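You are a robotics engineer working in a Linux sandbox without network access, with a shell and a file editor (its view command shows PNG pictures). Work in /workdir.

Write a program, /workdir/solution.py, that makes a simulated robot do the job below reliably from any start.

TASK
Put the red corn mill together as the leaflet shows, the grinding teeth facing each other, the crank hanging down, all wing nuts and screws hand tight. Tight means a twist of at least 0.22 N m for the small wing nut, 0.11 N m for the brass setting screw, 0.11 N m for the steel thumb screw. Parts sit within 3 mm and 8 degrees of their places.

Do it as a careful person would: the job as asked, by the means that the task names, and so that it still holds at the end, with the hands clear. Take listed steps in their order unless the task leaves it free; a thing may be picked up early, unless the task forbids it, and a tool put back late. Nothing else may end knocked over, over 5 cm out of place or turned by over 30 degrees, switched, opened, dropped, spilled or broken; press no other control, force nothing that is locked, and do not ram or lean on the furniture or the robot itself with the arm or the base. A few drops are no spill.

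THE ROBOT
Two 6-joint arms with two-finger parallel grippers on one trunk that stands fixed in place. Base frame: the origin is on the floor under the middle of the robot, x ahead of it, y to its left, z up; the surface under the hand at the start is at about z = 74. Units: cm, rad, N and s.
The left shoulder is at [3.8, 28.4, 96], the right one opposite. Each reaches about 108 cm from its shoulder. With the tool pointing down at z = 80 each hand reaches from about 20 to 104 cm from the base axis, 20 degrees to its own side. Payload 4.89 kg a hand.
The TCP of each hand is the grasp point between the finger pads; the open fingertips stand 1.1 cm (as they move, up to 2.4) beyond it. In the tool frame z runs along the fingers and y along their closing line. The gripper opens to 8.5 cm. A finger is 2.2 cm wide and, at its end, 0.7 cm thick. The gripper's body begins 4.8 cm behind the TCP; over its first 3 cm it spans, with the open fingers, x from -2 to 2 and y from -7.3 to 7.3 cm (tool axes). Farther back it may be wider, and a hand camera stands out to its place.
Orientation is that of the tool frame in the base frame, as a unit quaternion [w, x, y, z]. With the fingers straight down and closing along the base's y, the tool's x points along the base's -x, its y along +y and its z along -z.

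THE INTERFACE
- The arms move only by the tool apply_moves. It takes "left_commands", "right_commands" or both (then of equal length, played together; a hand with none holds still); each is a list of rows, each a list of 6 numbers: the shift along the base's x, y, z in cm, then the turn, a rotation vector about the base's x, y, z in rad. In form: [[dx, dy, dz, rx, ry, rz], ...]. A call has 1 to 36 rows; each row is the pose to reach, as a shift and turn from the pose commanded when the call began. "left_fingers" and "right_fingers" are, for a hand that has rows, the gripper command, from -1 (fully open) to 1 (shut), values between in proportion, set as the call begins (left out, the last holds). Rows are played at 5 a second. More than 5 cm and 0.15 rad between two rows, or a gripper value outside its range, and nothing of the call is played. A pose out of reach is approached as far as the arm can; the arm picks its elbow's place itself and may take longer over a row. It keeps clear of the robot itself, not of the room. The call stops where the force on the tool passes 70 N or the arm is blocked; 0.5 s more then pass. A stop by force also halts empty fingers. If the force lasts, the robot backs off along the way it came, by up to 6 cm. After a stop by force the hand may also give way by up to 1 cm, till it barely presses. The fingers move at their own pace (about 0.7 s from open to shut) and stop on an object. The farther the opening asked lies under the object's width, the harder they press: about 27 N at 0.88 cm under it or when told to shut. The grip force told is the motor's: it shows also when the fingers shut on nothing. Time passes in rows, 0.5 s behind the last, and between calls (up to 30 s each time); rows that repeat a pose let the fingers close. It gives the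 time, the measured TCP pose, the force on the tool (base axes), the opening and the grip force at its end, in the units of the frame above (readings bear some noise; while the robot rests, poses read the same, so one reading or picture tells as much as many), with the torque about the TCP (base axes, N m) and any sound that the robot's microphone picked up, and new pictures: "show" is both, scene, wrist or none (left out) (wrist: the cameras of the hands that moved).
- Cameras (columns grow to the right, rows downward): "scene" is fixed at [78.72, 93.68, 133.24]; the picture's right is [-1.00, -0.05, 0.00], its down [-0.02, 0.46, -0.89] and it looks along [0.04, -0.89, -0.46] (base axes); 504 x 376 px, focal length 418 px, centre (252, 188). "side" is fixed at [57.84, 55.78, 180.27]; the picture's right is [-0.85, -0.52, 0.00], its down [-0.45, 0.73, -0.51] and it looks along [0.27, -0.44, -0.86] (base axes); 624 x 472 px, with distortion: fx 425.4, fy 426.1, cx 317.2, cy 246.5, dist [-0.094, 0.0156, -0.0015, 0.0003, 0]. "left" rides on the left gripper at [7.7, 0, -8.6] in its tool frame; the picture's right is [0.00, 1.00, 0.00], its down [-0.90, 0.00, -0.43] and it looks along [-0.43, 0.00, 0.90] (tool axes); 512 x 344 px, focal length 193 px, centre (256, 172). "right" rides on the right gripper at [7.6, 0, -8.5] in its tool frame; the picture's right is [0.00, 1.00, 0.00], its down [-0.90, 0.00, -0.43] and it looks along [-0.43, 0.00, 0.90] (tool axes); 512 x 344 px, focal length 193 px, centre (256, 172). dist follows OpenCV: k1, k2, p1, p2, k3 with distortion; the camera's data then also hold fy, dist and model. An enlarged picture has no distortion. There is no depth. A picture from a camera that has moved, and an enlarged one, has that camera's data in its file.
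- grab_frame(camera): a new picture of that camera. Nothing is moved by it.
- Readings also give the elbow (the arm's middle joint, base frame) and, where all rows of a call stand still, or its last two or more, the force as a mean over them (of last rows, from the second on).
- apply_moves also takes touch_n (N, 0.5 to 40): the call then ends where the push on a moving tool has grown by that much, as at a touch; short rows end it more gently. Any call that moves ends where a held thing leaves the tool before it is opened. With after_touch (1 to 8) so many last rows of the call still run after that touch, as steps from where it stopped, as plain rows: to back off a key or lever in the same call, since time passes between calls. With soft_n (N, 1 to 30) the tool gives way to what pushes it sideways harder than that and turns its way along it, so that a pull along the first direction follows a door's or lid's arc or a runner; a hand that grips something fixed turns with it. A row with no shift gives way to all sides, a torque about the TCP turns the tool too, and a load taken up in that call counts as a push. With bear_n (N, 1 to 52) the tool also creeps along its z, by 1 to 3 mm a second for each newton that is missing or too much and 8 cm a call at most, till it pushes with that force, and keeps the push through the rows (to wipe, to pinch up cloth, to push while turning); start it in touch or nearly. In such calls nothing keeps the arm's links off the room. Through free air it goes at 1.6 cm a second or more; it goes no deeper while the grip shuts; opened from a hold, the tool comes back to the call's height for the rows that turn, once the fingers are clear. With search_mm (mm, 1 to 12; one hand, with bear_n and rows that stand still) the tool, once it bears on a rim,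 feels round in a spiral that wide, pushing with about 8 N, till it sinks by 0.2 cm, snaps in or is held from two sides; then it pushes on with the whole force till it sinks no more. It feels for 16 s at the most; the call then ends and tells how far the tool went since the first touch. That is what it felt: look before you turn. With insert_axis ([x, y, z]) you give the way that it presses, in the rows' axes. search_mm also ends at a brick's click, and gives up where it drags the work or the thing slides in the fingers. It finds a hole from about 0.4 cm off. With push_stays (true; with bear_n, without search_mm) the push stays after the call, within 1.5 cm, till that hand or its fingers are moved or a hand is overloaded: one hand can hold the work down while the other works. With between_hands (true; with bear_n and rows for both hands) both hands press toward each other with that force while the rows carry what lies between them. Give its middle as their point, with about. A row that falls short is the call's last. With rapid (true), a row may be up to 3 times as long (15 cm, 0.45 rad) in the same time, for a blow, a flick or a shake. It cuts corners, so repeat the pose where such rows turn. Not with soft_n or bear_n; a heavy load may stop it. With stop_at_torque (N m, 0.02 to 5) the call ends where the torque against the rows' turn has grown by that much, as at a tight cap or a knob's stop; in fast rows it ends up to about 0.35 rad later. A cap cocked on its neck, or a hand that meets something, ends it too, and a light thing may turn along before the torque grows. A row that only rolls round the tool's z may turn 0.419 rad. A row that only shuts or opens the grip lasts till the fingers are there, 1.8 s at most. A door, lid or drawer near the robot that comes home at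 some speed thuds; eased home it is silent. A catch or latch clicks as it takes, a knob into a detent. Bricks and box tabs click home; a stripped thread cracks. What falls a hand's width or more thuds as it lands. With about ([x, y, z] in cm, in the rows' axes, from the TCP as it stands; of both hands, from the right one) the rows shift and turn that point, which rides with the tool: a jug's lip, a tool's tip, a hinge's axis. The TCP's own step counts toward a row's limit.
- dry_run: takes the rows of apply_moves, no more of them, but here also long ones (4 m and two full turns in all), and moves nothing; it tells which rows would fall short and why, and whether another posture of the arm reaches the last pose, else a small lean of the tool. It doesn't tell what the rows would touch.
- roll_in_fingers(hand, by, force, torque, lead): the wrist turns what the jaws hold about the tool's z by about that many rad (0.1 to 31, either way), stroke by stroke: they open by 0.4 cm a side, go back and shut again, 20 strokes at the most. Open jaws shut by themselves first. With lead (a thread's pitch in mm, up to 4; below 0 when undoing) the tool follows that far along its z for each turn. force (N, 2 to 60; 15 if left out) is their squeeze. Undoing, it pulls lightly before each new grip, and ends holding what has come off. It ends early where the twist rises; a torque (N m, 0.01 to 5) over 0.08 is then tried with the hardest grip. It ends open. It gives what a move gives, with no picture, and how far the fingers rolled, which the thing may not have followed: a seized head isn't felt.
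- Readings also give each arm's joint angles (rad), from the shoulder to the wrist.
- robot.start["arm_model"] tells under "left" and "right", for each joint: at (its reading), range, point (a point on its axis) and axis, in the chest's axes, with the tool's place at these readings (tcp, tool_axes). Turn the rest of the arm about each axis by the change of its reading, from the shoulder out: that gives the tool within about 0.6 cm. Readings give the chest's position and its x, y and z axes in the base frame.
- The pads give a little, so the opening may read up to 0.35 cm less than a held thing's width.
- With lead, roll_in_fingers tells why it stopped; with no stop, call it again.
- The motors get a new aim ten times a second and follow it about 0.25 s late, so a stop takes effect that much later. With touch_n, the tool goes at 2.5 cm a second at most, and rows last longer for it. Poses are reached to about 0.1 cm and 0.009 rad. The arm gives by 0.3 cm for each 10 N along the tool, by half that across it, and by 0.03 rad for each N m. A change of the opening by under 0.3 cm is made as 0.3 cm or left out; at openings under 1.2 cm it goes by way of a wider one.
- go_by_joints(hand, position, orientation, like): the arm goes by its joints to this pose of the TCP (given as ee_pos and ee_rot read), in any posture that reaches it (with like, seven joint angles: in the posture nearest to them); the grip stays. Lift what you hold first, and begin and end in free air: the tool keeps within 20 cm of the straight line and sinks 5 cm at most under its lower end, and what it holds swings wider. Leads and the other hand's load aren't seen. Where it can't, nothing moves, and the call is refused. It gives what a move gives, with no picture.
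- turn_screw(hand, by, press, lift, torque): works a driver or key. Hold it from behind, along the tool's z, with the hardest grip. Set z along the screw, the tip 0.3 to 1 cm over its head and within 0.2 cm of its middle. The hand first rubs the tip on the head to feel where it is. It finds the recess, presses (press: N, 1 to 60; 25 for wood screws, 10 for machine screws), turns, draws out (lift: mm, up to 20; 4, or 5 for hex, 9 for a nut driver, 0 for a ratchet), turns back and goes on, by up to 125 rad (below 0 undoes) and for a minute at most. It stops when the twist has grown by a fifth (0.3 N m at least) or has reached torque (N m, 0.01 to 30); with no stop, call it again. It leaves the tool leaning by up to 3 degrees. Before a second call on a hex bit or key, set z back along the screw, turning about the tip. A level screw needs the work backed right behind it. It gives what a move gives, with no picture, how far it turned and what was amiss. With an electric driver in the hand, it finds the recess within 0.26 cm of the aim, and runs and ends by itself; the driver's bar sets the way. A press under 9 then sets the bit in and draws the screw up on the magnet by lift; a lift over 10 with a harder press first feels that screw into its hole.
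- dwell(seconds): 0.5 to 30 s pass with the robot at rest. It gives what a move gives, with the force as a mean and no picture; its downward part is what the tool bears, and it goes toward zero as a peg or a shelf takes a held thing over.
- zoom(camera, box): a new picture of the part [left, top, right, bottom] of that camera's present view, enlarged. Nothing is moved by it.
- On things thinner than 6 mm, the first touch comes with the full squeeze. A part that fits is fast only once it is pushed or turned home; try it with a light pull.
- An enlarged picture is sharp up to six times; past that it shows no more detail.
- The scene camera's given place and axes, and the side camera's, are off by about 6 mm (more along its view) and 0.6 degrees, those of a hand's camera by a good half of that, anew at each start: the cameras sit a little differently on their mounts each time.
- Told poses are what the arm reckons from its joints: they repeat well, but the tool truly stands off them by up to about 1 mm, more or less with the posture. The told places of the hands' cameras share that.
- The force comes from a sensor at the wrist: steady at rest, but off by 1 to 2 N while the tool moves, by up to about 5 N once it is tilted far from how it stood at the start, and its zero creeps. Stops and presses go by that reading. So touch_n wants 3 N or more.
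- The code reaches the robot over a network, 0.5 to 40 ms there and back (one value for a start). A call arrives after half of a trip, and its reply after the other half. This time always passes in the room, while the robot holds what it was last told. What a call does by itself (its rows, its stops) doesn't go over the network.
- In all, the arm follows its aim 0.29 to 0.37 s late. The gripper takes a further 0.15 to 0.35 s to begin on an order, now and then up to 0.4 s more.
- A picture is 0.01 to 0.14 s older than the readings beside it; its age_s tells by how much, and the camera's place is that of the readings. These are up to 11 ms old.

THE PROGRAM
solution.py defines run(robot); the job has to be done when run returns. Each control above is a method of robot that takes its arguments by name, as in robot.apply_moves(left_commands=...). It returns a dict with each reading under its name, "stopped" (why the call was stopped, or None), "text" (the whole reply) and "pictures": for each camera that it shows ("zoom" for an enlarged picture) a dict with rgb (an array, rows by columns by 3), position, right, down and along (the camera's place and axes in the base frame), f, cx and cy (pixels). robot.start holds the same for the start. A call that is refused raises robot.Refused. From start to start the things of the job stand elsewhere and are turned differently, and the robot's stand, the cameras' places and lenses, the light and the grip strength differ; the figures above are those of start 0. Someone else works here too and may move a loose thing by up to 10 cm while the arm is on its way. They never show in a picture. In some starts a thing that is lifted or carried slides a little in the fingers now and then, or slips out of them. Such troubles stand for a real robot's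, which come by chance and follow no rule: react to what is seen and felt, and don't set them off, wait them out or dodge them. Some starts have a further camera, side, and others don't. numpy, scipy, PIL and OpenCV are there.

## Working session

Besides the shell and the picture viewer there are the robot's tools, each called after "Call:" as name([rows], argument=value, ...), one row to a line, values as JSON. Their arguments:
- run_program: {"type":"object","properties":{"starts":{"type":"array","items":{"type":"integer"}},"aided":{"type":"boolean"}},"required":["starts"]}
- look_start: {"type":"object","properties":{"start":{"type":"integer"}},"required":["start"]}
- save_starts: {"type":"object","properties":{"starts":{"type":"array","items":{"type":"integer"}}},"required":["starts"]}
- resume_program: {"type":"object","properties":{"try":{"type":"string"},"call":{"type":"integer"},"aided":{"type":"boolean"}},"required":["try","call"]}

Start 0 reads:
time_s: 0.0
left_ee_pos: [51.99, 21.01, 113.61]
left_ee_rot: [0.0, 0.0, 1.0, 0.0]
left_force: [0.0, 0.0, 0.0]
left_torque: [0.0, 0.0, 0.0]
left_gripper_width: 8.5
left_finger_force: 0.0
left_joint angles: [0.161, -0.01, 0.0, 1.599, 1.588, 1.571, 0.161]
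left_elbow: [5.4, 41.4, 138.49]
right_ee_pos: [58.3, -22.24, 112.12]
right_ee_rot: [0.0, 0.0, 1.0, 0.0]
right_force: [0.0, 0.0, 0.0]
right_torque: [0.0, 0.0, 0.0]
right_gripper_width: 8.5
right_finger_force: 0.1
right_joint angles: [0.119, 0.122, 0.0, 1.497, 1.62, 1.571, 0.119]
right_elbow: [11.0, -40.7, 138.19]
chest position: [0.0, -0.0, 96.0]
chest axes: [[1.0, 0.0, 0.0], [0.0, 1.0, 0.0], [0.0, 0.0, 1.0]]
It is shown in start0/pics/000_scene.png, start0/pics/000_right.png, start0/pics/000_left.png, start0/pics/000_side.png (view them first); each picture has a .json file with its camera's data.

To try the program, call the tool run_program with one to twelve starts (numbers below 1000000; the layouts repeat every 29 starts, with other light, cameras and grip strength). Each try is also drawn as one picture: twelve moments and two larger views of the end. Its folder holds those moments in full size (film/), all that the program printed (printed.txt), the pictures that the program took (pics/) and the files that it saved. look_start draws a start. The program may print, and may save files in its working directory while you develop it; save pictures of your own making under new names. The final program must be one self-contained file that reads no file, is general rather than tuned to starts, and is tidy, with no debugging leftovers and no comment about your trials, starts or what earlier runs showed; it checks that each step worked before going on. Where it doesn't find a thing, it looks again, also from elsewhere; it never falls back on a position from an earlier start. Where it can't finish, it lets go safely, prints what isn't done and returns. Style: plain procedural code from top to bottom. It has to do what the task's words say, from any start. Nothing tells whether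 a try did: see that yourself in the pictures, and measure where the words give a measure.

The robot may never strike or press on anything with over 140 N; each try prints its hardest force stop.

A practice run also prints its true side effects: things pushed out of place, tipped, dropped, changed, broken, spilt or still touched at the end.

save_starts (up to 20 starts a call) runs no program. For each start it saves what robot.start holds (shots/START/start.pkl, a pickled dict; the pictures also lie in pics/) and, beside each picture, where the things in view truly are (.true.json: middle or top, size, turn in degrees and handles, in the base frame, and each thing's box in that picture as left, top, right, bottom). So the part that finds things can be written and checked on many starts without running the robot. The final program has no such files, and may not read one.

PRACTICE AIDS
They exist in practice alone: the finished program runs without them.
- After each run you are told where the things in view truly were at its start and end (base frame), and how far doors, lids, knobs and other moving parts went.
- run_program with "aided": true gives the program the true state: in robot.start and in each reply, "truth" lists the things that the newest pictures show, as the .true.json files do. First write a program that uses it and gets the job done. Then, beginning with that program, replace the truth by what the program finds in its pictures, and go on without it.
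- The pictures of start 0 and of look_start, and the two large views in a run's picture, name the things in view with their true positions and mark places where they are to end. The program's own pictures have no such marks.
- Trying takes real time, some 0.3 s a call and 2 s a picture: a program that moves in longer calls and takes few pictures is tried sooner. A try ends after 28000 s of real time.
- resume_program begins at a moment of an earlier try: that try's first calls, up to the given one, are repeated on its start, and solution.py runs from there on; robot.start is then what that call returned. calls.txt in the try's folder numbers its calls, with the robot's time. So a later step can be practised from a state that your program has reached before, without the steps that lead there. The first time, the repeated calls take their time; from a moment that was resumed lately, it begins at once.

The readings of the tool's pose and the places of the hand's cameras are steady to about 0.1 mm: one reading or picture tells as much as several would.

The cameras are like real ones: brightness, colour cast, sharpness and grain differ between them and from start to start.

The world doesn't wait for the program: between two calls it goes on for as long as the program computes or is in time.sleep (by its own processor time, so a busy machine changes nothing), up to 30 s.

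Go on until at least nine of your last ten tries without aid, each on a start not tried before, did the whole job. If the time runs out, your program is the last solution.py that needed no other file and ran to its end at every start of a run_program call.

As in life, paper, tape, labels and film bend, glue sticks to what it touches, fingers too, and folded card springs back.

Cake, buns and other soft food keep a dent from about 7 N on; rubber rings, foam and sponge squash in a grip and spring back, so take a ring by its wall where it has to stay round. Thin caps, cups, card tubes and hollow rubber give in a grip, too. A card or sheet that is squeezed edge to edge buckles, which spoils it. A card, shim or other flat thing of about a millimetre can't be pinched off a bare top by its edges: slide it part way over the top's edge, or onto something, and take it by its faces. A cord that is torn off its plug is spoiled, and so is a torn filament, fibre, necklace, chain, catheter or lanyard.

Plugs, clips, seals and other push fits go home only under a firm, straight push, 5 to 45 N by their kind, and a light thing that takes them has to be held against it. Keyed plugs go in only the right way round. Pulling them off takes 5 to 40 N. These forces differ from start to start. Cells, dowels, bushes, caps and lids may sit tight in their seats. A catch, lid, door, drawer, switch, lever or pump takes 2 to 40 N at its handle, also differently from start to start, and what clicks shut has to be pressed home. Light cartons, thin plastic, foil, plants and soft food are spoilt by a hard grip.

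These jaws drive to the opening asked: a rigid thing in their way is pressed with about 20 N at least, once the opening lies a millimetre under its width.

```bash
cd /workdir; ls -laR . | head -60; cat start0/pics/*.json; nproc; free -g; python3 -c "import cv2, scipy, numpy; print(cv2.__version__, scipy.__version__, numpy.__version__)"
```

```text
.:
total 16
drwxr-xr-x  4 agent agent 4096 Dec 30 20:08 .
drwxr-xr-x 22 root  root  4096 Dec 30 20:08 ..
drwxr-xr-x  2 agent agent 4096 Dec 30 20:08 pics
drwxr-xr-x  3 agent agent 4096 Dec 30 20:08 start0

./pics:
total 8
drwxr-xr-x 2 agent agent 4096 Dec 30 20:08 .
drwxr-xr-x 4 agent agent 4096 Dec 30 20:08 ..

./start0:
total 12
drwxr-xr-x 3 agent agent 4096 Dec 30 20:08 .
drwxr-xr-x 4 agent agent 4096 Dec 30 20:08 ..
drwxr-xr-x 2 agent agent 4096 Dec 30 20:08 pics

./start0/pics:
total 1316
drwxr-xr-x 2 agent agent   4096 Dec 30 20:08 .
drwxr-xr-x 3 agent agent   4096 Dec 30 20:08 ..
-rw-r--r-- 1 agent agent    195 Jan  1  1970 000_left.json
-rw-r--r-- 1 agent agent 248296 Jan  1  1970 000_left.png
-rw-r--r-- 1 agent agent    195 Jan  1  1970 000_right.json
-rw-r--r-- 1 agent agent 268814 Jan  1  1970 000_right.png
-rw-r--r-- 1 agent agent    197 Jan  1  1970 000_scene.json
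-rw-r--r-- 1 agent agent 310416 Jan  1  1970 000_scene.png
-rw-r--r-- 1 agent agent    273 Jan  1  1970 000_side.json
-rw-r--r-- 1 agent agent 489106 Jan  1  1970 000_side.png
{"position": [44.34, 20.98, 122.24], "right": [-0.0008, 1.0, -0.0011], "down": [0.9025, 0.0013, 0.4307], "along": [0.4307, -0.0006, -0.9025], "f": 193.0, "cx": 256.0, "cy": 172.0, "age_s": 0.034}{"position": [50.71, -22.22, 120.6], "right": [-0.0002, 1.0, -0.0008], "down": [0.9026, 0.0005, 0.4306], "along": [0.4306, -0.0005, -0.9026], "f": 193.0, "cx": 256.0, "cy": 172.0, "age_s": 0.018}{"position": [78.72, 93.68, 133.24], "right": [-0.9988, -0.0483, 0.0], "down": [-0.0223, 0.4615, -0.8868], "along": [0.0429, -0.8858, -0.4621], "f": 418.2, "cx": 252.0, "cy": 188.0, "age_s": 0.056}{"position": [57.84, 55.78, 180.27], "right": [-0.8535, -0.5211, 0.0], "down": [-0.447, 0.7321, -0.514], "along": [0.2678, -0.4387, -0.8578], "f": 425.4, "cx": 317.2, "cy": 246.5, "fy": 426.1, "dist": [-0.094, 0.0156, -0.0015, 0.0003, 0], "model": "radial", "age_s": 0.105}2
               total        used        free      shared  buff/cache   available
Mem:               3           0           3           0           0           3
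Swap:              0           0           0
4.12.0 1.16.1 2.3.5
```

View /workdir/start0/pics/000_scene.png

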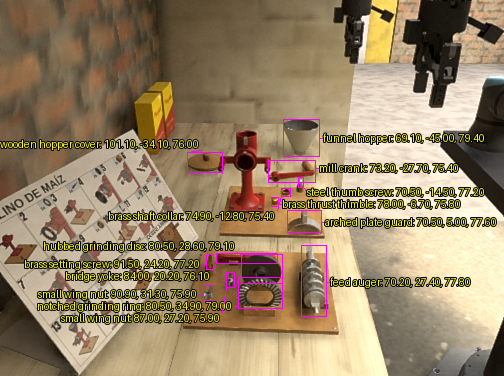

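View /workdir/start0/pics/000_right.png

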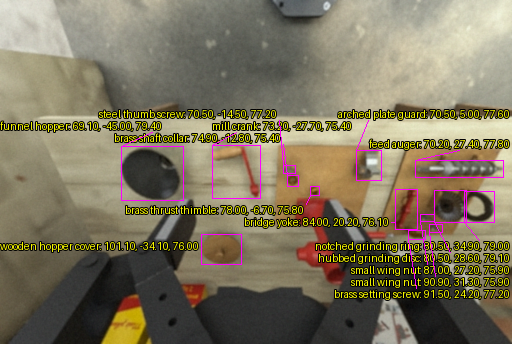

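View /workdir/start0/pics/000_left.png

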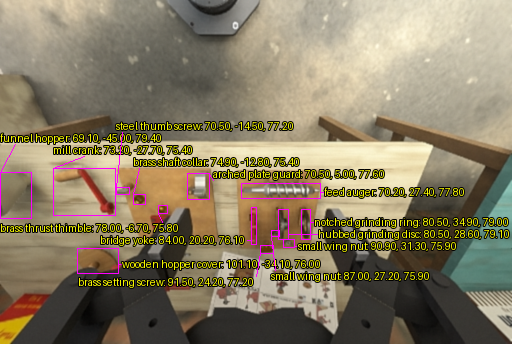

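View /workdir/start0/pics/000_side.png

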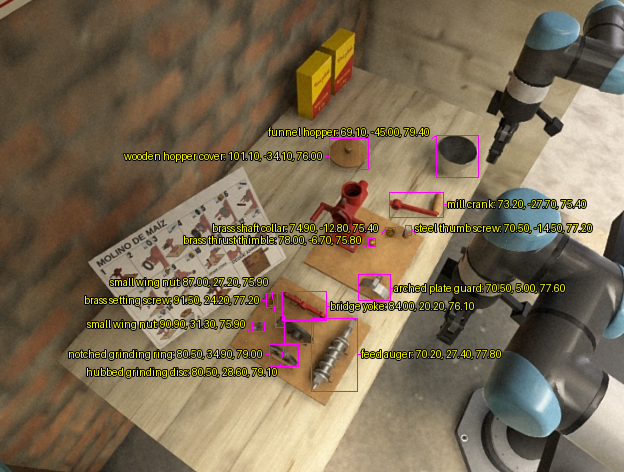

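Call:
save_starts(starts=[0,1,2,3,4,5,6,7,8,9,10,11,12,13,14,15,16,17,18,19])

```text
shots/0: start.pkl, pics/000_scene.true.json, pics/000_right.true.json, pics/000_left.true.json, pics/000_side.true.json
shots/1: start.pkl, pics/000_scene.true.json, pics/000_right.true.json, pics/000_left.true.json, pics/000_side.true.json
shots/2: start.pkl, pics/000_scene.true.json, pics/000_right.true.json, pics/000_left.true.json, pics/000_side.true.json
shots/3: start.pkl, pics/000_scene.true.json, pics/000_right.true.json, pics/000_left.true.json, pics/000_side.true.json
shots/4: start.pkl, pics/000_scene.true.json, pics/000_right.true.json, pics/000_left.true.json, pics/000_side.true.json
shots/5: start.pkl, pics/000_scene.true.json, pics/000_right.true.json, pics/000_left.true.json, pics/000_side.true.json
shots/6: start.pkl, pics/000_scene.true.json, pics/000_right.true.json, pics/000_left.true.json, pics/000_side.true.json
shots/7: start.pkl, pics/000_scene.true.json, pics/000_right.true.json, pics/000_left.true.json, pics/000_side.true.json
shots/8: start.pkl, pics/000_scene.true.json, pics/000_right.true.json, pics/000_left.true.json, pics/000_side.true.json
shots/9: start.pkl, pics/000_scene.true.json, pics/000_right.true.json, pics/000_left.true.json, pics/000_side.true.json
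shots/10: start.pkl, pics/000_scene.true.json, pics/000_right.true.json, pics/000_left.true.json, pics/000_side.true.json
shots/11: start.pkl, pics/000_scene.true.json, pics/000_right.true.json, pics/000_left.true.json, pics/000_side.true.json
shots/12: start.pkl, pics/000_scene.true.json, pics/000_right.true.json, pics/000_left.true.json, pics/000_side.true.json
shots/13: start.pkl, pics/000_scene.true.json, pics/000_right.true.json, pics/000_left.true.json, pics/000_side.true.json
shots/14: start.pkl, pics/000_scene.true.json, pics/000_right.true.json, pics/000_left.true.json, pics/000_side.true.json
shots/15: start.pkl, pics/000_scene.true.json, pics/000_right.true.json, pics/000_left.true.json, pics/000_side.true.json
shots/16: start.pkl, pics/000_scene.true.json, pics/000_right.true.json, pics/000_left.true.json, pics/000_side.true.json
shots/17: start.pkl, pics/000_scene.true.json, pics/000_right.true.json, pics/000_left.true.json, pics/000_side.true.json
shots/18: start.pkl, pics/000_scene.true.json, pics/000_right.true.json, pics/000_left.true.json, pics/000_side.true.json
shots/19: start.pkl, pics/000_scene.true.json, pics/000_right.true.json, pics/000_left.true.json, pics/000_side.true.json
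```

```bash
cd /workdir; ls shots shots/0 shots/0/pics; cat shots/0/pics/*scene*.true.json; python3 -c "
import pickle
s=pickle.load(open('shots/0/start.pkl','rb'))
for k,v in s.items():
    if k=='pictures':
        for c,p in v.items(): print(c,{a:(b if a!='rgb' else b.shape) for a,b in p.items()})
    else: print(k,v)
"
```

```text
shots:
0
1
10
11
12
13
14
15
16
17
18
19
2
3
4
5
6
7
8
9

shots/0:
pics
start.pkl

shots/0/pics:
000_left.json
000_left.png
000_left.true.json
000_right.json
000_right.png
000_right.true.json
000_scene.json
000_scene.png
000_scene.true.json
000_side.json
000_side.png
000_side.true.json
{"time_s": 0.0, "things": [{"name": "notched grinding ring", "centre": [80.5, 34.9, 79.0], "size": [8.0, 8.0, 0.8], "yaw": 90.0, "tilt": 90, "foot_top_z": [75.0, 83.0], "box": [238, 277, 282, 308]}, {"name": "feed auger", "centre": [70.2, 27.4, 77.8], "size": [4.0, 4.0, 20.8], "yaw": 0.0, "tilt": 90, "foot_top_z": [75.6, 79.9], "box": [301, 245, 326, 316]}, {"name": "hubbed grinding disc", "centre": [80.5, 28.6, 79.1], "size": [8.1, 8.1, 2.1], "yaw": 90.0, "tilt": 90, "foot_top_z": [75.0, 83.1], "box": [241, 254, 282, 283]}, {"name": "brass thrust thimble", "centre": [78.0, -6.7, 75.8], "size": [2.0, 2.0, 1.6], "yaw": -76.0, "tilt": 0, "foot_top_z": [75.0, 76.6], "box": [271, 197, 278, 206]}, {"name": "bridge yoke", "centre": [84.0, 20.2, 76.1], "size": [2.1, 13.3, 1.4], "yaw": 91.0, "tilt": 90, "foot_top_z": [75.0, 77.1], "box": [216, 253, 277, 263]}, {"name": "brass shaft collar", "centre": [74.9, -12.8, 75.4], "size": [2.7, 2.7, 0.9], "yaw": -56.0, "tilt": 0, "foot_top_z": [75.0, 75.9], "box": [281, 188, 290, 196]}, {"name": "mill crank", "centre": [73.2, -27.7, 75.4], "size": [9.0, 2.8, 15.6], "yaw": -76.0, "tilt": 90, "foot_top_z": [74.0, 76.8], "box":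 [268, 160, 315, 182]}, {"name": "arched plate guard", "centre": [70.5, 5.0, 77.6], "size": [4.6, 8.3, 4.8], "yaw": -90.0, "tilt": 3, "foot_top_z": [75.1, 80.1], "box": [287, 210, 321, 232]}, {"name": "funnel hopper", "centre": [69.1, -45.0, 79.4], "size": [12.3, 12.3, 10.8], "yaw": -95.0, "tilt": 0, "foot_top_z": [74.0, 84.8], "box": [283, 119, 319, 156]}, {"name": "wooden hopper cover", "centre": [101.1, -34.1, 76.0], "size": [13.0, 13.0, 4.1], "yaw": -60.0, "tilt": 0, "foot_top_z": [74.0, 78.1], "box": [187, 152, 222, 172]}, {"name": "small wing nut", "centre": [87.0, 27.2, 75.9], "size": [3.4, 1.6, 1.9], "yaw": -93.0, "tilt": 0, "foot_top_z": [75.0, 76.9], "box": [226, 272, 234, 287]}, {"name": "small wing nut", "centre": [90.9, 31.3, 75.9], "size": [3.4, 1.6, 1.9], "yaw": -108.0, "tilt": 0, "foot_top_z": [75.0, 76.9], "box": [203, 285, 213, 300]}, {"name": "brass setting screw", "centre": [91.5, 24.2, 77.2], "size": [4.0, 1.5, 4.0], "yaw": -90.0, "tilt": 0, "foot_top_z": [75.2, 79.2], "box": [206, 254, 213, 269]}, {"name": "steel thumb screw", "centre": [70.5, -14.5, 77.2], "size": [2.8, 1.3, 4.0], "yaw": -90.0, "tilt": 0, "foot_top_z": [75.2, 79.2], "box": [298, 177, 303, 187]}]}stopped None
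text time_s: 0.0
left_ee_pos: [51.99, 21.01, 113.61]
left_ee_rot: [0.0, 0.0, 1.0, 0.0]
left_force: [0.0, 0.0, 0.0]
left_torque: [0.0, 0.0, 0.0]
left_gripper_width: 8.5
left_finger_force: 0.0
left_joint angles: [0.161, -0.01, 0.0, 1.599, 1.588, 1.571, 0.161]
left_elbow: [5.4, 41.4, 138.49]
right_ee_pos: [58.3, -22.24, 112.12]
right_ee_rot: [0.0, 0.0, 1.0, 0.0]
right_force: [0.0, 0.0, 0.0]
right_torque: [0.0, 0.0, 0.0]
right_gripper_width: 8.5
right_finger_force: 0.1
right_joint angles: [0.119, 0.122, 0.0, 1.497, 1.62, 1.571, 0.119]
right_elbow: [11.0, -40.7, 138.19]
chest position: [0.0, -0.0, 96.0]
chest axes: [[1.0, 0.0, 0.0], [0.0, 1.0, 0.0], [0.0, 0.0, 1.0]]
time_s 0.0
left_ee_pos [51.99, 21.01, 113.61]
left_ee_rot [0.0, 0.0, 1.0, 0.0]
left_force [0.0, 0.0, 0.0]
left_torque [0.0, 0.0, 0.0]
left_gripper_width 8.5
left_finger_force 0.0
left_joint angles [0.161, -0.01, 0.0, 1.599, 1.588, 1.571, 0.161]
left_elbow [5.4, 41.4, 138.49]
right_ee_pos [58.3, -22.24, 112.12]
right_ee_rot [0.0, 0.0, 1.0, 0.0]
right_force [0.0, 0.0, 0.0]
right_torque [0.0, 0.0, 0.0]
right_gripper_width 8.5
right_finger_force 0.1
right_joint angles [0.119, 0.122, 0.0, 1.497, 1.62, 1.571, 0.119]
right_elbow [11.0, -40.7, 138.19]
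chest position [0.0, -0.0, 96.0]
chest axes [[1.0, 0.0, 0.0], [0.0, 1.0, 0.0], [0.0, 0.0, 1.0]]
scene {'position': array([ 78.72,  93.68, 133.24]), 'right': array([-0.9988, -0.0483,  0.    ]), 'down': array([-0.0223,  0.4615, -0.8868]), 'along': array([ 0.0429, -0.8858, -0.4621]), 'f': 418.2, 'cx': 252.0, 'cy': 188.0, 'age_s': 0.056, 'rgb': (376, 504, 3)}
right {'position': array([ 50.71, -22.22, 120.6 ]), 'right': array([-2.e-04,  1.e+00, -8.e-04]), 'down': array([9.026e-01, 5.000e-04, 4.306e-01]), 'along': array([ 4.306e-01, -5.000e-04, -9.026e-01]), 'f': 193.0, 'cx': 256.0, 'cy': 172.0, 'age_s': 0.018, 'rgb': (344, 512, 3)}
left {'position': array([ 44.34,  20.98, 122.24]), 'right': array([-8.0e-04,  1.0e+00, -1.1e-03]), 'down': array([0.9025, 0.0013, 0.4307]), 'along': array([ 4.307e-01, -6.000e-04, -9.025e-01]), 'f': 193.0, 'cx': 256.0, 'cy': 172.0, 'age_s': 0.034, 'rgb': (344, 512, 3)}
side {'position': array([ 57.84,  55.78, 180.27]), 'right': array([-0.8535, -0.5211,  0.    ]), 'down': array([-0.447 ,  0.7321, -0.514 ]), 'along': array([ 0.2678, -0.4387, -0.8578]), 'f': 425.4, 'cx': 317.2, 'cy': 246.5, 'fy': 426.1, 'dist': array([-0.094 ,  0.0156, -0.0015,  0.0003,  0.    ]), 'model': 'radial', 'age_s': 0.105, 'rgb': (472, 624, 3)}
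arm_model {'left': {'at': [0.1597, -0.01117, 0.0, 1.59925, 1.5886, 1.57045, 0.1604], 'range': [[-2.96706, 2.96706], [-1.65806, 1.95477], [0.0, 0.0], [0.03491, 2.86234], [-1.15192, 4.76475], [-2.96706, 2.96706], [-3.05433, 3.05433]], 'point': [[6.0, 42.0, 0.0], [3.81, 28.38, 0.0], [3.81, 28.38, 0.0], [5.42, 41.38, 42.5], [44.12, 35.15, 41.82], [42.1, 22.61, 41.82], [51.98, 21.02, 31.83]], 'axis': [[0.0, 0.0, -1.0], [0.159, 0.9873, 0.0], [0.0, 0.0, 0.0], [0.159, 0.9873, 0.0], [-0.159, -0.9873, 0.0], [0.9873, -0.159, 0.0005], [-0.0005, 0.0005, 1.0]], 'slides': [False, False, False, False, False, False, False], 'tcp': [51.98, 21.01, 17.62], 'tool_axes': [[-1.0, -0.0007, -0.0005], [-0.0007, 1.0, -0.0005], [0.0005, -0.0005, -1.0]]}, 'right': {'at': [0.11921, 0.1213, 0.0, 1.49714, 1.61897, 1.5708, 0.11938], 'range': [[-2.96706, 2.96706], [-1.65806, 1.95477], [0.0, 0.0], [0.03491, 2.86234], [-1.15192, 4.76475], [-2.96706, 2.96706], [-3.05433, 3.05433]], 'point': [[6.0, -42.0, 0.0], [4.36, -28.3, 0.0], [4.36, -28.3, 0.0], [11.03, -40.69, 42.19], [49.9, -36.03, 40.32], [48.39, -23.42, 40.32], [58.32, -22.23, 30.32]], 'axis': [[0.0, 0.0, 1.0], [-0.119, 0.9929, 0.0], [0.0, 0.0, 0.0], [-0.119, 0.9929, 0.0], [0.119, -0.9929, 0.0], [-0.9929, -0.119, -0.0004], [0.0004, 0.0001, -1.0]], 'slides': [False, False, False, False, False, False, False], 'tcp': [58.33, -22.23, 16.12], 'tool_axes': [[-1.0, 0.0001, -0.0004], [0.0001, 1.0, 0.0001], [0.0004, 0.0001, -1.0]]}}
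```

```bash
cd /workdir; mkdir -p v; cat > mont.py <<'E'
import sys,cv2,numpy as np
def mont(files,out,cols,scale=1.0,labels=None):
    ims=[cv2.imread(f) if isinstance(f,str) else f for f in files]
    ims=[cv2.resize(i,None,fx=scale,fy=scale,interpolation=cv2.INTER_AREA if scale<1 else cv2.INTER_CUBIC) for i in ims]
    h=max(i.shape[0] for i in ims);w=max(i.shape[1] for i in ims)
    rows=(len(ims)+cols-1)//cols
    M=np.zeros((rows*h,cols*w,3),np.uint8)
    for k,i in enumerate(ims):
        r,c=divmod(k,cols);M[r*h:r*h+i.shape[0],c*w:c*w+i.shape[1]]=i
        l=labels[k] if labels else (files[k][-28:] if isinstance(files[k],str) else str(k))
        cv2.putText(M,l,(c*w+3,r*h+12),0,0.4,(0,255,255),1)
    cv2.imwrite(out,M)
if __name__=='__main__':
    mont(sys.argv[4:],sys.argv[1],int(sys.argv[2]),float(sys.argv[3]))
E
python3 mont.py v/a.png 3 1 $(for i in 0 1 2 3 4 5 6 7 8 9 10 11; do echo shots/$i/pics/000_scene.png; done)
python3 - <<'E'
import json,pickle
for i in range(20):
    s=pickle.load(open(f'shots/{i}/start.pkl','rb'))
    print(i,s['left_ee_pos'],s['right_ee_pos'],s['chest position'],s['scene']['position'],s['scene']['f'],s['scene']['rgb'].shape,s['left']['f'],s['left']['rgb'].shape,'side' in s)
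    T={}
    for c in ['scene','left','right','side']:
        try:
            for t in json.load(open(f'shots/{i}/pics/000_{c}.true.json'))['things']: T[(t['name'],tuple(t['centre']))]=t
        except: pass
    print('   ','; '.join(f"{k[0].split()[-1]} {k[1]} {t['yaw']}" for k,t in sorted(T.items())))
E
```

```text
Traceback (most recent call last):
  File "<stdin>", line 4, in <module>
KeyError: 'scene'
```

View /workdir/v/a.png

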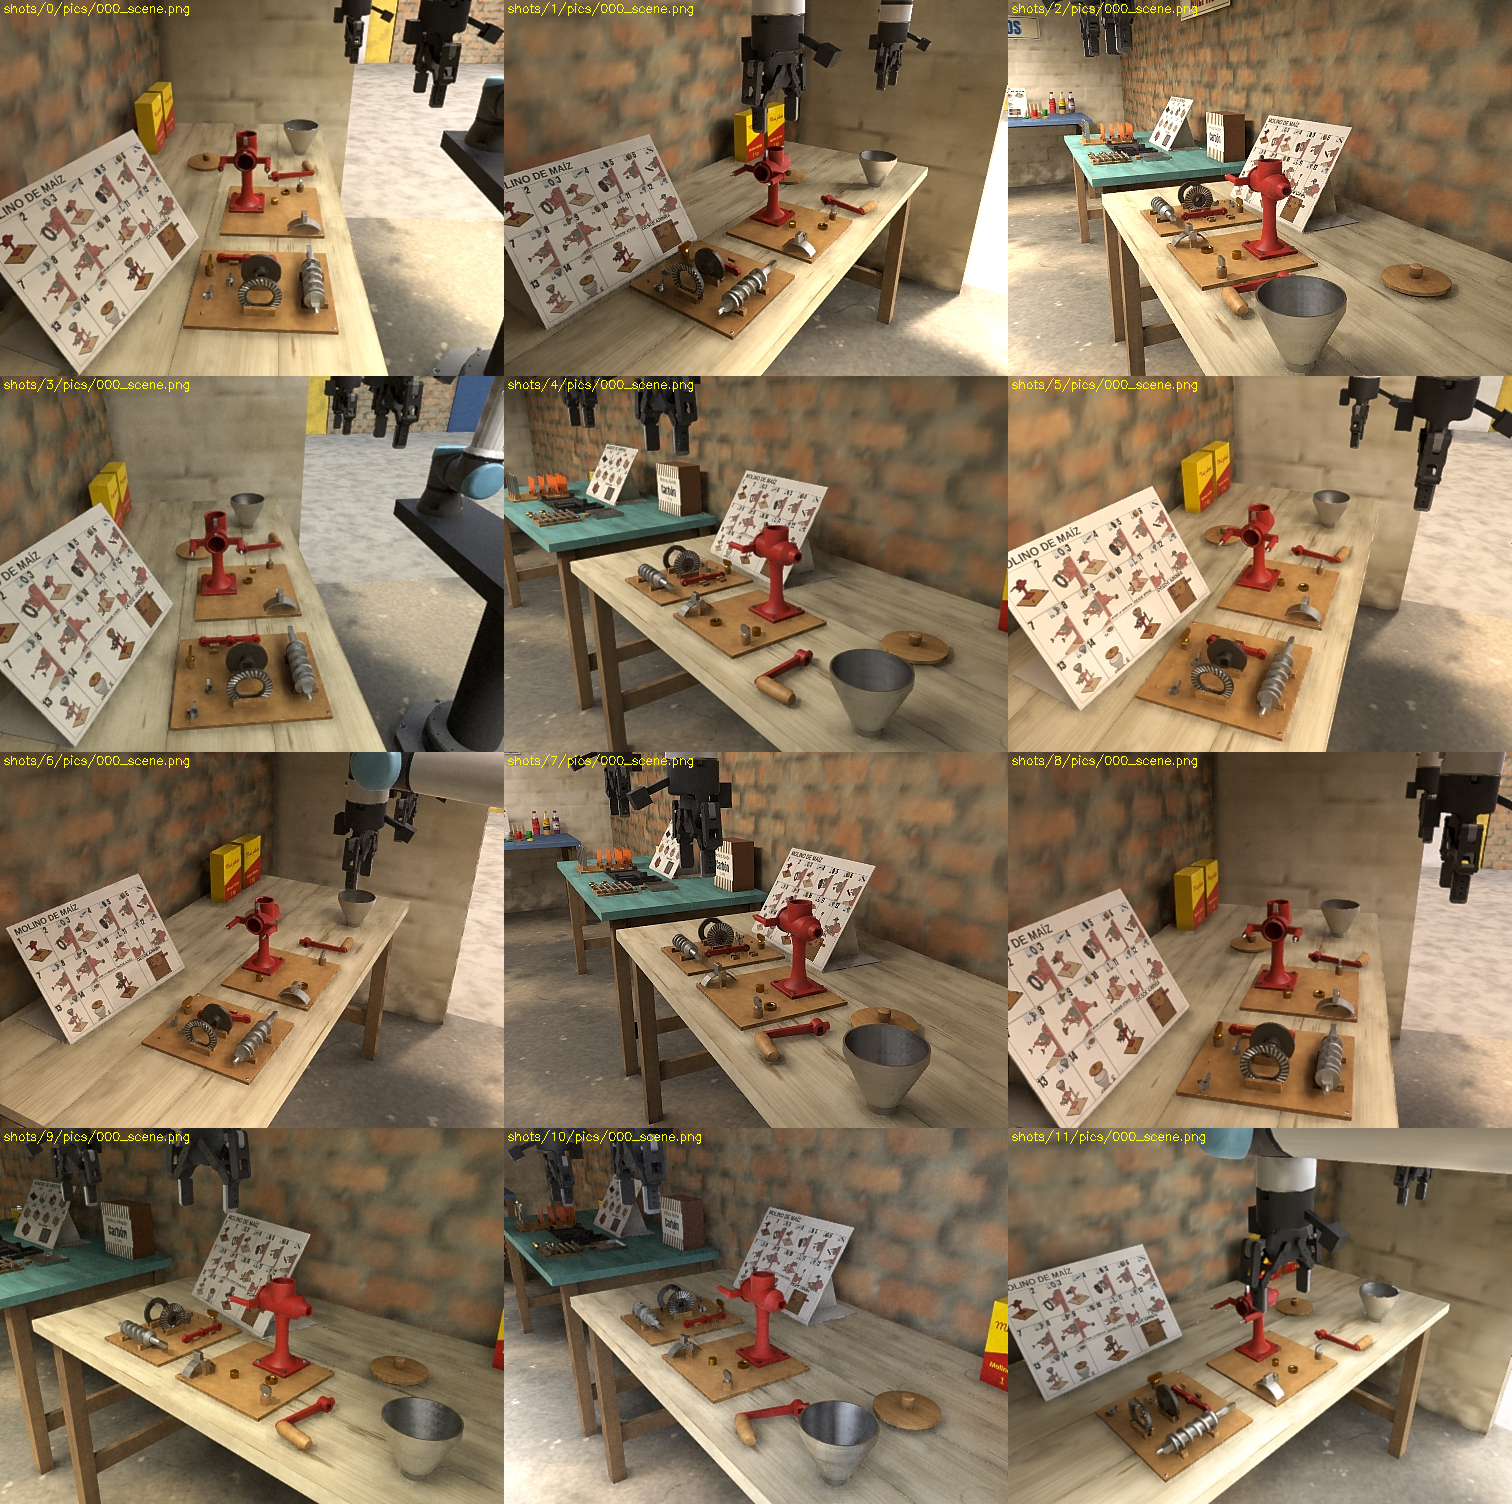

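```bash
cd /workdir; python3 - <<'E'
import json,pickle
for i in range(20):
    s=pickle.load(open(f'shots/{i}/start.pkl','rb'))
    P=s['pictures']
    print(i,s['left_ee_pos'],s['right_ee_pos'],s['chest position'],P['scene']['position'],P['scene']['f'],P['scene']['rgb'].shape,P['left']['f'],P['right']['f'],P['left']['rgb'].shape,'side' in P, 'dist' in P['left'])
    T={}
    for c in ['scene','left','right','side']:
        try:
            for t in json.load(open(f'shots/{i}/pics/000_{c}.true.json'))['things']: T[(t['name'],tuple(t['centre']))]=t
        except: pass
    print('   ','; '.join(f"{' '.join(k[0].split()[-1:])} {k[1]} {t['yaw']}" for k,t in sorted(T.items())))
E
cat > solution.py <<'E'
def run(robot):
    for cam,box in [('side',[80,160,300,350]),('side',[90,200,190,300]),('side',[160,165,260,265]),('side',[130,250,230,350]),('side',[190,220,290,320])]:
        r=robot.zoom(camera=cam,box=box)
        print(r.keys(), r['text'], r['pictures']['zoom']['rgb'].shape)
    r=robot.zoom(camera='left',box=[200,250,340,344])
    print({k:v for k,v in r['pictures']['zoom'].items() if k!='rgb'})
    print([m for m in dir(robot) if not m.startswith('_')])
E
```

```text
0 [51.99, 21.01, 113.61] [58.3, -22.24, 112.12] [0.0, -0.0, 96.0] [ 78.72  93.68 133.24] 418.2 (376, 504, 3) 193.0 193.0 (344, 512, 3) True False
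    guard (70.5, 5.0, 77.6) -90.0; screw (91.5, 24.2, 77.2) -90.0; collar (74.9, -12.8, 75.4) -56.0; thimble (78.0, -6.7, 75.8) -76.0; yoke (84.0, 20.2, 76.1) 91.0; auger (70.2, 27.4, 77.8) 0.0; hopper (69.1, -45.0, 79.4) -95.0; disc (80.5, 28.6, 79.1) 90.0; crank (73.2, -27.7, 75.4) -76.0; ring (80.5, 34.9, 79.0) 90.0; nut (87.0, 27.2, 75.9) -93.0; nut (90.9, 31.3, 75.9) -108.0; screw (70.5, -14.5, 77.2) -90.0; cover (101.1, -34.1, 76.0) -60.0
1 [62.08, 31.39, 114.51] [63.08, -25.81, 112.32] [-0.01, -0.01, 95.99] [ 28.53  85.74 130.2 ] 417.4 (376, 504, 3) 193.0 193.0 (344, 512, 3) True False
    guard (70.5, 5.0, 77.6) -90.0; screw (91.5, 24.2, 77.2) -90.0; collar (70.5, -7.9, 75.4) -93.0; thimble (77.8, -3.9, 75.8) -126.0; yoke (82.6, 22.9, 76.1) 87.0; auger (70.2, 27.4, 77.8) 0.0; hopper (70.0, -47.8, 79.4) -68.0; disc (80.5, 28.6, 79.1) 90.0; crank (70.9, -27.2, 75.4) -102.0; ring (80.5, 34.9, 79.0) 90.0; nut (87.6, 36.5, 75.9) -76.0; nut (90.2, 31.2, 75.9) -95.0; screw (70.5, -14.5, 77.2) -90.0; cover (98.0, -36.1, 76.0) -58.0
2 [54.36, 25.15, 118.9] [52.96, -18.4, 117.96] [-0.0, -0.01, 95.99] [ 39.9  -93.97 113.06] 462.7 (376, 504, 3) 193.0 193.0 (344, 512, 3) True False
    guard (70.5, 5.0, 77.6) -90.0; screw (91.5, 24.2, 77.2) -90.0; collar (72.4, -0.8, 75.4) -110.0; thimble (76.9, -7.1, 75.8) -107.0; yoke (80.7, 23.9, 76.1) 91.0; auger (70.2, 27.4, 77.8) 0.0; hopper (70.3, -44.4, 79.4) -107.0; disc (80.5, 28.6, 79.1) 90.0; crank (74.9, -25.2, 75.4) -92.0; ring (80.5, 34.9, 79.0) 90.0; nut (87.6, 34.0, 75.9) -71.0; nut (91.5, 30.2, 75.9) -90.0; screw (70.5, -14.5, 77.2) -90.0; cover (103.9, -32.5, 76.0) -106.0
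3 [53.87, 15.69, 117.94] [49.67, -26.01, 112.13] [-0.01, -0.02, 96.0] [ 84.83  86.73 132.62] 396.9 (376, 504, 3) 193.0 193.0 (344, 512, 3) True False
    guard (70.5, 5.0, 77.6) -90.0; screw (91.5, 24.2, 77.2) -90.0; collar (77.6, -7.3, 75.4) -108.0; thimble (75.7, -12.5, 75.8) -86.0; yoke (83.5, 18.5, 76.1) 103.0; auger (70.2, 27.4, 77.8) 0.0; hopper (74.4, -47.4, 79.4) -66.0; disc (80.5, 28.6, 79.1) 90.0; crank (72.7, -31.1, 75.4) -80.0; ring (80.5, 34.9, 79.0) 90.0; nut (87.9, 31.3, 75.9) -84.0; nut (90.5, 36.7, 75.9) -95.0; screw (70.5, -14.5, 77.2) -90.0; cover (92.4, -28.4, 76.0) -99.0
4 [52.78, 19.05, 118.84] [51.31, -22.57, 116.71] [-0.01, 0.0, 96.0] [ 17.66 -89.04 122.33] 487.9 (376, 504, 3) 193.0 193.0 (344, 512, 3) True False
    guard (70.5, 5.0, 77.6) -90.0; screw (91.5, 24.2, 77.2) -90.0; collar (70.6, -2.9, 75.4) -102.0; thimble (74.7, -12.5, 75.8) -77.0; yoke (82.2, 22.4, 76.1) 87.0; auger (70.2, 27.4, 77.8) 0.0; hopper (70.1, -47.6, 79.4) -110.0; disc (80.5, 28.6, 79.1) 90.0; crank (70.5, -30.6, 75.4) -82.0; ring (80.5, 34.9, 79.0) 90.0; nut (87.9, 28.9, 75.9) -112.0; nut (89.0, 34.5, 75.9) -114.0; screw (70.5, -14.5, 77.2) -90.0; cover (96.9, -36.6, 76.0) -64.0
5 [51.65, 21.89, 114.28] [66.62, -29.02, 108.29] [0.02, -0.01, 96.0] [ 55.9   81.21 135.38] 412.9 (376, 504, 3) 193.0 193.0 (344, 512, 3) True False
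    guard (70.5, 5.0, 77.6) -90.0; screw (91.5, 24.2, 77.2) -90.0; collar (73.1, -5.5, 75.4) -72.0; thimble (79.1, -5.4, 75.8) -79.0; yoke (81.1, 22.2, 76.1) 82.0; auger (70.2, 27.4, 77.8) 0.0; hopper (74.2, -47.3, 79.4) -82.0; disc (80.5, 28.6, 79.1) 90.0; crank (73.0, -26.8, 75.4) -100.0; ring (80.5, 34.9, 79.0) 90.0; nut (87.3, 27.9, 75.9) -94.0; nut (87.8, 35.9, 75.9) -100.0; screw (70.5, -14.5, 77.2) -90.0; cover (104.4, -27.2, 76.0) -113.0
6 [53.4, 17.02, 115.43] [53.12, -17.87, 115.9] [0.0, -0.01, 96.0] [ 26.8  110.91 151.49] 516.5 (376, 504, 3) 193.0 193.0 (344, 512, 3) True False
    guard (70.5, 5.0, 77.6) -90.0; screw (91.5, 24.2, 77.2) -90.0; collar (70.6, -0.3, 75.4) -92.0; thimble (82.7, 2.1, 75.8) -117.0; yoke (81.7, 22.9, 76.1) 111.0; auger (70.2, 27.4, 77.8) 0.0; hopper (71.3, -46.8, 79.4) -90.0; disc (80.5, 28.6, 79.1) 90.0; crank (74.3, -28.3, 75.4) -87.0; ring (80.5, 34.9, 79.0) 90.0; nut (87.6, 31.7, 75.9) -91.0; nut (91.5, 30.2, 75.9) -90.0; screw (70.5, -14.5, 77.2) -90.0; cover (101.2, -36.8, 76.0) -68.0
7 [53.02, 18.27, 114.93] [54.54, -25.66, 108.98] [-0.0, -0.01, 96.0] [ 27.89 -98.05 121.13] 499.3 (376, 504, 3) 193.0 193.0 (344, 512, 3) True False
    guard (70.5, 5.0, 77.6) -90.0; screw (91.5, 24.2, 77.2) -90.0; collar (74.6, -12.4, 75.4) -107.0; thimble (77.0, -3.2, 75.8) -93.0; yoke (80.9, 24.4, 76.1) 89.0; auger (70.2, 27.4, 77.8) 0.0; hopper (73.9, -48.5, 79.4) -65.0; disc (80.5, 28.6, 79.1) 90.0; crank (72.4, -27.0, 75.4) -100.0; ring (80.5, 34.9, 79.0) 90.0; nut (87.5, 30.7, 75.9) -74.0; nut (89.6, 36.0, 75.9) -97.0; screw (70.5, -14.5, 77.2) -90.0; cover (91.2, -28.8, 76.0) -96.0
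8 [54.64, 29.51, 109.12] [53.1, -18.08, 110.55] [-0.01, 0.01, 96.01] [ 68.27  97.89 124.17] 465.9 (376, 504, 3) 193.0 193.0 (344, 512, 3) True False
    guard (70.5, 5.0, 77.6) -90.0; screw (91.5, 24.2, 77.2) -90.0; collar (74.6, -0.7, 75.4) -102.0; thimble (81.8, 1.6, 75.8) -112.0; yoke (84.0, 20.2, 76.1) 91.0; auger (70.2, 27.4, 77.8) 0.0; hopper (72.4, -47.5, 79.4) -108.0; disc (80.5, 28.6, 79.1) 90.0; crank (71.1, -25.8, 75.4) -107.0; ring (80.5, 34.9, 79.0) 90.0; nut (87.5, 26.1, 75.9) -94.0; nut (90.0, 37.0, 75.9) -98.0; screw (70.5, -14.5, 77.2) -90.0; cover (97.8, -31.4, 76.0) -57.0
9 [55.39, 22.58, 113.89] [52.74, -19.02, 117.73] [0.01, -0.0, 96.0] [  5.24 -72.66 129.14] 497.5 (376, 504, 3) 193.0 193.0 (344, 512, 3) True False
    guard (70.5, 5.0, 77.6) -90.0; screw (91.5, 24.2, 77.2) -90.0; collar (77.9, -9.6, 75.4) -118.0; thimble (74.0, -2.1, 75.8) -91.0; yoke (84.0, 20.2, 76.1) 91.0; auger (70.2, 27.4, 77.8) 0.0; hopper (72.3, -45.8, 79.4) -113.0; disc (80.5, 28.6, 79.1) 90.0; crank (71.8, -26.3, 75.4) -99.0; ring (80.5, 34.9, 79.0) 90.0; nut (87.3, 30.4, 75.9) -92.0; nut (90.6, 33.4, 75.9) -90.0; screw (70.5, -14.5, 77.2) -90.0; cover (101.9, -27.1, 76.0) -84.0
10 [51.04, 23.18, 111.8] [51.17, -22.74, 116.78] [-0.01, 0.0, 96.0] [ 24.58 -92.99 127.53] 485.2 (376, 504, 3) 193.0 193.0 (344, 512, 3) True False
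    guard (70.5, 5.0, 77.6) -90.0; screw (91.5, 24.2, 77.2) -90.0; collar (78.7, -8.0, 75.4) -79.0; thimble (73.4, -2.9, 75.8) -101.0; yoke (84.0, 20.2, 76.1) 91.0; auger (70.2, 27.4, 77.8) 0.0; hopper (70.9, -47.3, 79.4) -91.0; disc (80.5, 28.6, 79.1) 90.0; crank (71.4, -30.8, 75.4) -109.0; ring (80.5, 34.9, 79.0) 90.0; nut (88.0, 28.9, 75.9) -78.0; nut (91.2, 37.5, 76.0) -89.0; screw (70.5, -14.5, 77.2) -90.0; cover (95.4, -41.3, 76.0) -88.0
11 [50.54, 24.22, 113.14] [57.85, -29.18, 118.22] [-0.0, -0.01, 96.0] [ 15.26  66.28 137.74] 410.8 (376, 504, 3) 193.0 193.0 (344, 512, 3) True False
    guard (70.5, 5.0, 77.6) -90.0; screw (91.5, 24.2, 77.2) -90.0; collar (71.6, -4.9, 75.4) -106.0; thimble (76.9, -3.8, 75.8) -123.0; yoke (80.8, 22.0, 76.1) 95.0; auger (70.2, 27.4, 77.8) 0.0; hopper (71.9, -47.5, 79.4) -79.0; disc (80.5, 28.6, 79.1) 90.0; crank (71.9, -28.8, 75.4) -88.0; ring (80.5, 34.9, 79.0) 90.0; nut (87.4, 28.4, 75.9) -109.0; nut (90.2, 36.8, 75.9) -74.0; screw (70.5, -14.5, 77.2) -90.0; cover (96.5, -35.1, 76.0) -99.0
12 [56.33, 19.7, 110.3] [57.31, -23.05, 111.61] [0.01, 0.02, 95.99] [ 43.22  88.81 134.75] 455.7 (376, 504, 3) 193.0 193.0 (344, 512, 3) True False
    guard (70.5, 5.0, 77.6) -90.0; screw (91.5, 24.2, 77.2) -90.0; collar (71.6, -1.1, 75.4) -99.0; thimble (77.3, -1.4, 75.8) -116.0; yoke (84.0, 20.2, 76.1) 91.0; auger (70.2, 27.4, 77.8) 0.0; hopper (72.0, -46.3, 79.4) -84.0; disc (80.5, 28.6, 79.1) 90.0; crank (72.0, -30.8, 75.4) -97.0; ring (80.5, 34.9, 79.0) 90.0; nut (87.5, 29.7, 75.9) -73.0; nut (87.8, 35.4, 75.9) -82.0; screw (70.5, -14.5, 77.2) -90.0; cover (96.0, -38.3, 76.0) -76.0
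13 [51.12, 23.12, 115.73] [52.52, -28.48, 115.18] [0.01, -0.01, 95.99] [ 22.46  75.13 132.66] 409.1 (376, 504, 3) 193.0 193.0 (344, 512, 3) True False
    guard (70.5, 5.0, 77.6) -90.0; screw (91.5, 24.2, 77.2) -90.0; collar (71.5, -3.1, 75.4) -73.0; thimble (78.9, -3.2, 75.8) -71.0; yoke (82.3, 22.4, 76.1) 98.0; auger (70.2, 27.4, 77.8) 0.0; hopper (75.8, -44.5, 79.4) -94.0; disc (80.5, 28.6, 79.1) 90.0; crank (72.3, -27.1, 75.4) -75.0; ring (80.5, 34.9, 79.0) 90.0; nut (87.7, 36.6, 75.9) -80.0; nut (89.7, 31.2, 75.9) -84.0; screw (70.5, -14.5, 77.2) -90.0; cover (98.9, -36.9, 76.0) -72.0
14 [51.49, 22.33, 117.75] [56.52, -23.76, 111.44] [-0.0, 0.01, 95.99] [ -4.35  94.73 143.86] 516.5 (376, 504, 3) 193.0 193.0 (344, 512, 3) True False
    guard (70.5, 5.0, 77.6) -90.0; screw (91.5, 24.2, 77.2) -90.0; collar (75.9, -2.5, 75.4) -100.0; thimble (78.5, -9.9, 75.8) -61.0; yoke (80.7, 23.3, 76.1) 88.0; auger (70.2, 27.4, 77.8) 0.0; hopper (72.3, -44.9, 79.4) -121.0; disc (80.5, 28.6, 79.1) 90.0; crank (70.7, -25.7, 75.4) -96.0; ring (80.5, 34.9, 79.0) 90.0; nut (87.4, 36.5, 75.9) -86.0; nut (90.1, 30.8, 75.9) -81.0; screw (70.5, -14.5, 77.2) -90.0; cover (100.1, -26.5, 76.0) -103.0
15 [50.7, 23.99, 113.36] [65.0, -34.64, 108.98] [-0.02, 0.0, 96.0] [ 11.72  55.42 132.03] 405.8 (376, 504, 3) 193.0 193.0 (344, 512, 3) True False
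    guard (70.5, 5.0, 77.6) -90.0; screw (91.5, 24.2, 77.2) -90.0; collar (71.8, -5.7, 75.4) -80.0; thimble (68.9, -0.4, 75.8) -83.0; yoke (84.0, 20.2, 76.1) 91.0; auger (70.2, 27.4, 77.8) 0.0; hopper (71.2, -47.6, 79.4) -109.0; disc (80.5, 28.6, 79.1) 90.0; crank (68.7, -30.5, 75.4) -89.0; ring (80.5, 34.9, 79.0) 90.0; nut (87.1, 27.1, 75.9) -96.0; nut (92.1, 32.9, 75.9) -91.0; screw (70.5, -14.5, 77.2) -90.0; cover (90.2, -38.4, 76.0) -51.0
16 [51.49, 22.16, 108.57] [61.43, -30.67, 115.88] [-0.02, 0.0, 95.99] [ 76.76  94.43 116.21] 459.0 (376, 504, 3) 193.0 193.0 (344, 512, 3) True False
    guard (70.5, 5.0, 77.6) -90.0; screw (91.5, 24.2, 77.2) -90.0; collar (68.9, -3.5, 75.4) -85.0; thimble (75.2, -3.3, 75.8) -58.0; yoke (84.0, 20.2, 76.1) 91.0; auger (70.2, 27.4, 77.8) 0.0; hopper (71.6, -45.3, 79.4) -110.0; disc (80.5, 28.6, 79.1) 90.0; crank (71.0, -27.4, 75.4) -73.0; ring (80.5, 34.9, 79.0) 90.0; nut (87.9, 33.4, 75.9) -101.0; nut (91.5, 30.2, 75.9) -90.0; screw (70.5, -14.5, 77.2) -90.0; cover (98.3, -38.3, 76.0) -70.0
17 [51.0, 23.29, 108.31] [50.44, -24.4, 117.57] [0.02, 0.02, 96.01] [ 29.35 -91.84 131.94] 451.9 (376, 504, 3) 193.0 193.0 (344, 512, 3) True False
    guard (70.5, 5.0, 77.6) -90.0; screw (91.5, 24.2, 77.2) -90.0; collar (74.4, -11.7, 75.4) -95.0; thimble (78.6, -5.5, 75.8) -95.0; yoke (81.9, 22.5, 76.1) 96.0; auger (70.2, 27.4, 77.8) 0.0; hopper (72.7, -46.8, 79.4) -115.0; disc (80.5, 28.6, 79.1) 90.0; crank (69.9, -25.0, 75.4) -103.0; ring (80.5, 34.9, 79.0) 90.0; nut (87.8, 32.6, 75.9) -104.0; nut (91.5, 30.2, 75.9) -90.0; screw (70.5, -14.5, 77.2) -90.0; cover (97.0, -26.2, 76.0) -118.0
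18 [52.14, 20.49, 110.53] [49.44, -26.39, 118.8] [-0.01, -0.01, 96.0] [ 10.23 -84.12 119.03] 516.5 (376, 504, 3) 193.0 193.0 (344, 512, 3) True False
    guard (70.5, 5.0, 77.6) -90.0; screw (91.5, 24.2, 77.2) -90.0; collar (74.2, -1.6, 75.4) -56.0; thimble (84.2, 2.5, 75.8) -53.0; yoke (84.0, 20.2, 76.1) 91.0; auger (70.2, 27.4, 77.8) 0.0; hopper (74.3, -46.0, 79.4) -83.0; disc (80.5, 28.6, 79.1) 90.0; crank (70.7, -27.6, 75.4) -88.0; ring (80.5, 34.9, 79.0) 90.0; nut (78.4, 24.2, 75.9) -89.0; nut (87.2, 31.7, 75.9) -88.0; screw (70.5, -14.5, 77.2) -90.0; cover (94.3, -27.0, 76.0) -100.0
19 [59.3, 19.87, 112.66] [50.87, -23.56, 114.87] [0.01, 0.0, 95.99] [ 11.52 -82.06 122.1 ] 486.2 (376, 504, 3) 193.0 193.0 (344, 512, 3) True False
    guard (70.5, 5.0, 77.6) -90.0; screw (91.5, 24.2, 77.2) -90.0; collar (76.2, -8.2, 75.4) -104.0; thimble (73.4, -0.1, 75.8) -103.0; yoke (81.4, 22.9, 76.1) 95.0; auger (70.2, 27.4, 77.8) 0.0; hopper (70.8, -46.2, 79.4) -106.0; disc (80.5, 28.6, 79.1) 90.0; crank (72.9, -26.9, 75.4) -65.0; ring (80.5, 34.9, 79.0) 90.0; nut (88.2, 30.5, 75.9) -90.0; nut (90.6, 36.9, 75.9) -104.0; screw (70.5, -14.5, 77.2) -90.0; cover (94.5, -29.0, 76.0) -60.0
```

Call:
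run_program(starts=[0], aided=true)

```text
start 0: the program ran to its end; ended at 0 s after 6 calls; force stops 0; side effects: none; picture: runs/002_start0/film.png
truly, at the start (base frame, cm): notched grinding ring middle [80.5, 34.9, 79.0], turned 90.0 degrees; feed auger middle [70.2, 27.4, 77.8], turned 0.0 degrees; hubbed grinding disc middle [80.5, 28.6, 79.1], turned 90.0 degrees; brass thrust thimble middle [78.0, -6.7, 75.8], turned -76.0 degrees; bridge yoke middle [84.0, 20.2, 76.1], turned 91.0 degrees; brass shaft collar middle [74.9, -12.8, 75.4], turned -56.0 degrees; mill crank middle [73.2, -27.7, 75.4], turned -76.0 degrees; arched plate guard middle [70.5, 5.0, 77.6], turned -90.0 degrees; funnel hopper middle [69.1, -45.0, 79.4], turned -95.0 degrees; wooden hopper cover middle [101.1, -34.1, 76.0], turned -60.0 degrees; small wing nut middle [87.0, 27.2, 75.9], turned -93.0 degrees; small wing nut middle [90.9, 31.3, 75.9], turned -108.0 degrees; brass setting screw middle [91.5, 24.2, 77.2], turned -90.0 degrees; steel thumb screw middle [70.5, -14.5, 77.2], turned -90.0 degrees
truly, at the end (base frame, cm): notched grinding ring middle [80.5, 34.9, 79.0], turned 90.0 degrees; feed auger middle [70.2, 27.4, 77.8], turned 0.0 degrees; hubbed grinding disc middle [80.5, 28.6, 79.1], turned 90.0 degrees; brass thrust thimble middle [78.0, -6.7, 75.8], turned -76.0 degrees; bridge yoke middle [84.0, 20.2, 76.1], turned 91.0 degrees; brass shaft collar middle [74.9, -12.8, 75.4], turned -56.0 degrees; mill crank middle [73.2, -27.7, 75.4], turned -76.0 degrees; arched plate guard middle [70.5, 5.0, 77.6], turned -90.0 degrees; funnel hopper middle [69.1, -45.0, 79.4], turned -95.0 degrees; wooden hopper cover middle [101.1, -34.1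, 76.0], turned -60.0 degrees; small wing nut middle [87.0, 27.2, 75.9], turned -93.0 degrees; small wing nut middle [90.9, 31.3, 75.9], turned -108.0 degrees; brass setting screw middle [91.5, 24.2, 77.2], turned -90.0 degrees; steel thumb screw middle [70.5, -14.5, 77.2], turned -90.0 degrees
dict_keys(['stopped', 'text', '2.40 times; it has an f, cx and cy of its own', 'truth', 'pictures']) 2.40 times; it has an f, cx and cy of its own (471, 624, 3)
dict_keys(['stopped', 'text', '4.58 times; it has an f, cx and cy of its own', 'truth', 'pictures']) 4.58 times; it has an f, cx and cy of its own (471, 624, 3)
dict_keys(['stopped', 'text', '4.65 times; it has an f, cx and cy of its own', 'truth', 'pictures']) 4.65 times; it has an f, cx and cy of its own (471, 624, 3)
dict_keys(['stopped', 'text', '4.59 times; it has an f, cx and cy of its own', 'truth', 'pictures']) 4.59 times; it has an f, cx and cy of its own (471, 624, 3)
dict_keys(['stopped', 'text', '4.67 times; it has an f, cx and cy of its own', 'truth', 'pictures']) 4.67 times; it has an f, cx and cy of its own (471, 624, 3)
{'position': array([ 44.33,  20.97, 122.24]), 'right': array([-8.0e-04,  1.0e+00, -1.5e-03]), 'down': array([0.9024, 0.0014, 0.431 ]), 'along': array([ 0.431 , -0.001 , -0.9024]), 'f': 706.0, 'cx': 204.8, 'cy': -285.0, 'age_s': 0.03}
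['Refused', 'start']
```

```bash
cd /workdir; ls -R runs/002_start0; python3 mont.py v/a.png 3 1 runs/002_start0/pics/00[1-6]*zoom*.png
```

```text
runs/002_start0:
calls.txt
film
film.png
pics
printed.txt
solution.py

runs/002_start0/film:
00_0s.png
01_0s.png
02_0s.png
03_0s.png
04_0s.png
05_0s.png
06_0s.png
07_0s.png
08_0s.png
09_0s.png
10_0s.png
11_0s.png

runs/002_start0/pics:
000_left.json
000_left.png
000_right.json
000_right.png
000_scene.json
000_scene.png
000_side.json
000_side.png
001_zoom.json
001_zoom.png
002_zoom.json
002_zoom.png
003_zoom.json
003_zoom.png
004_zoom.json
004_zoom.png
005_zoom.json
005_zoom.png
006_zoom.json
006_zoom.png
```

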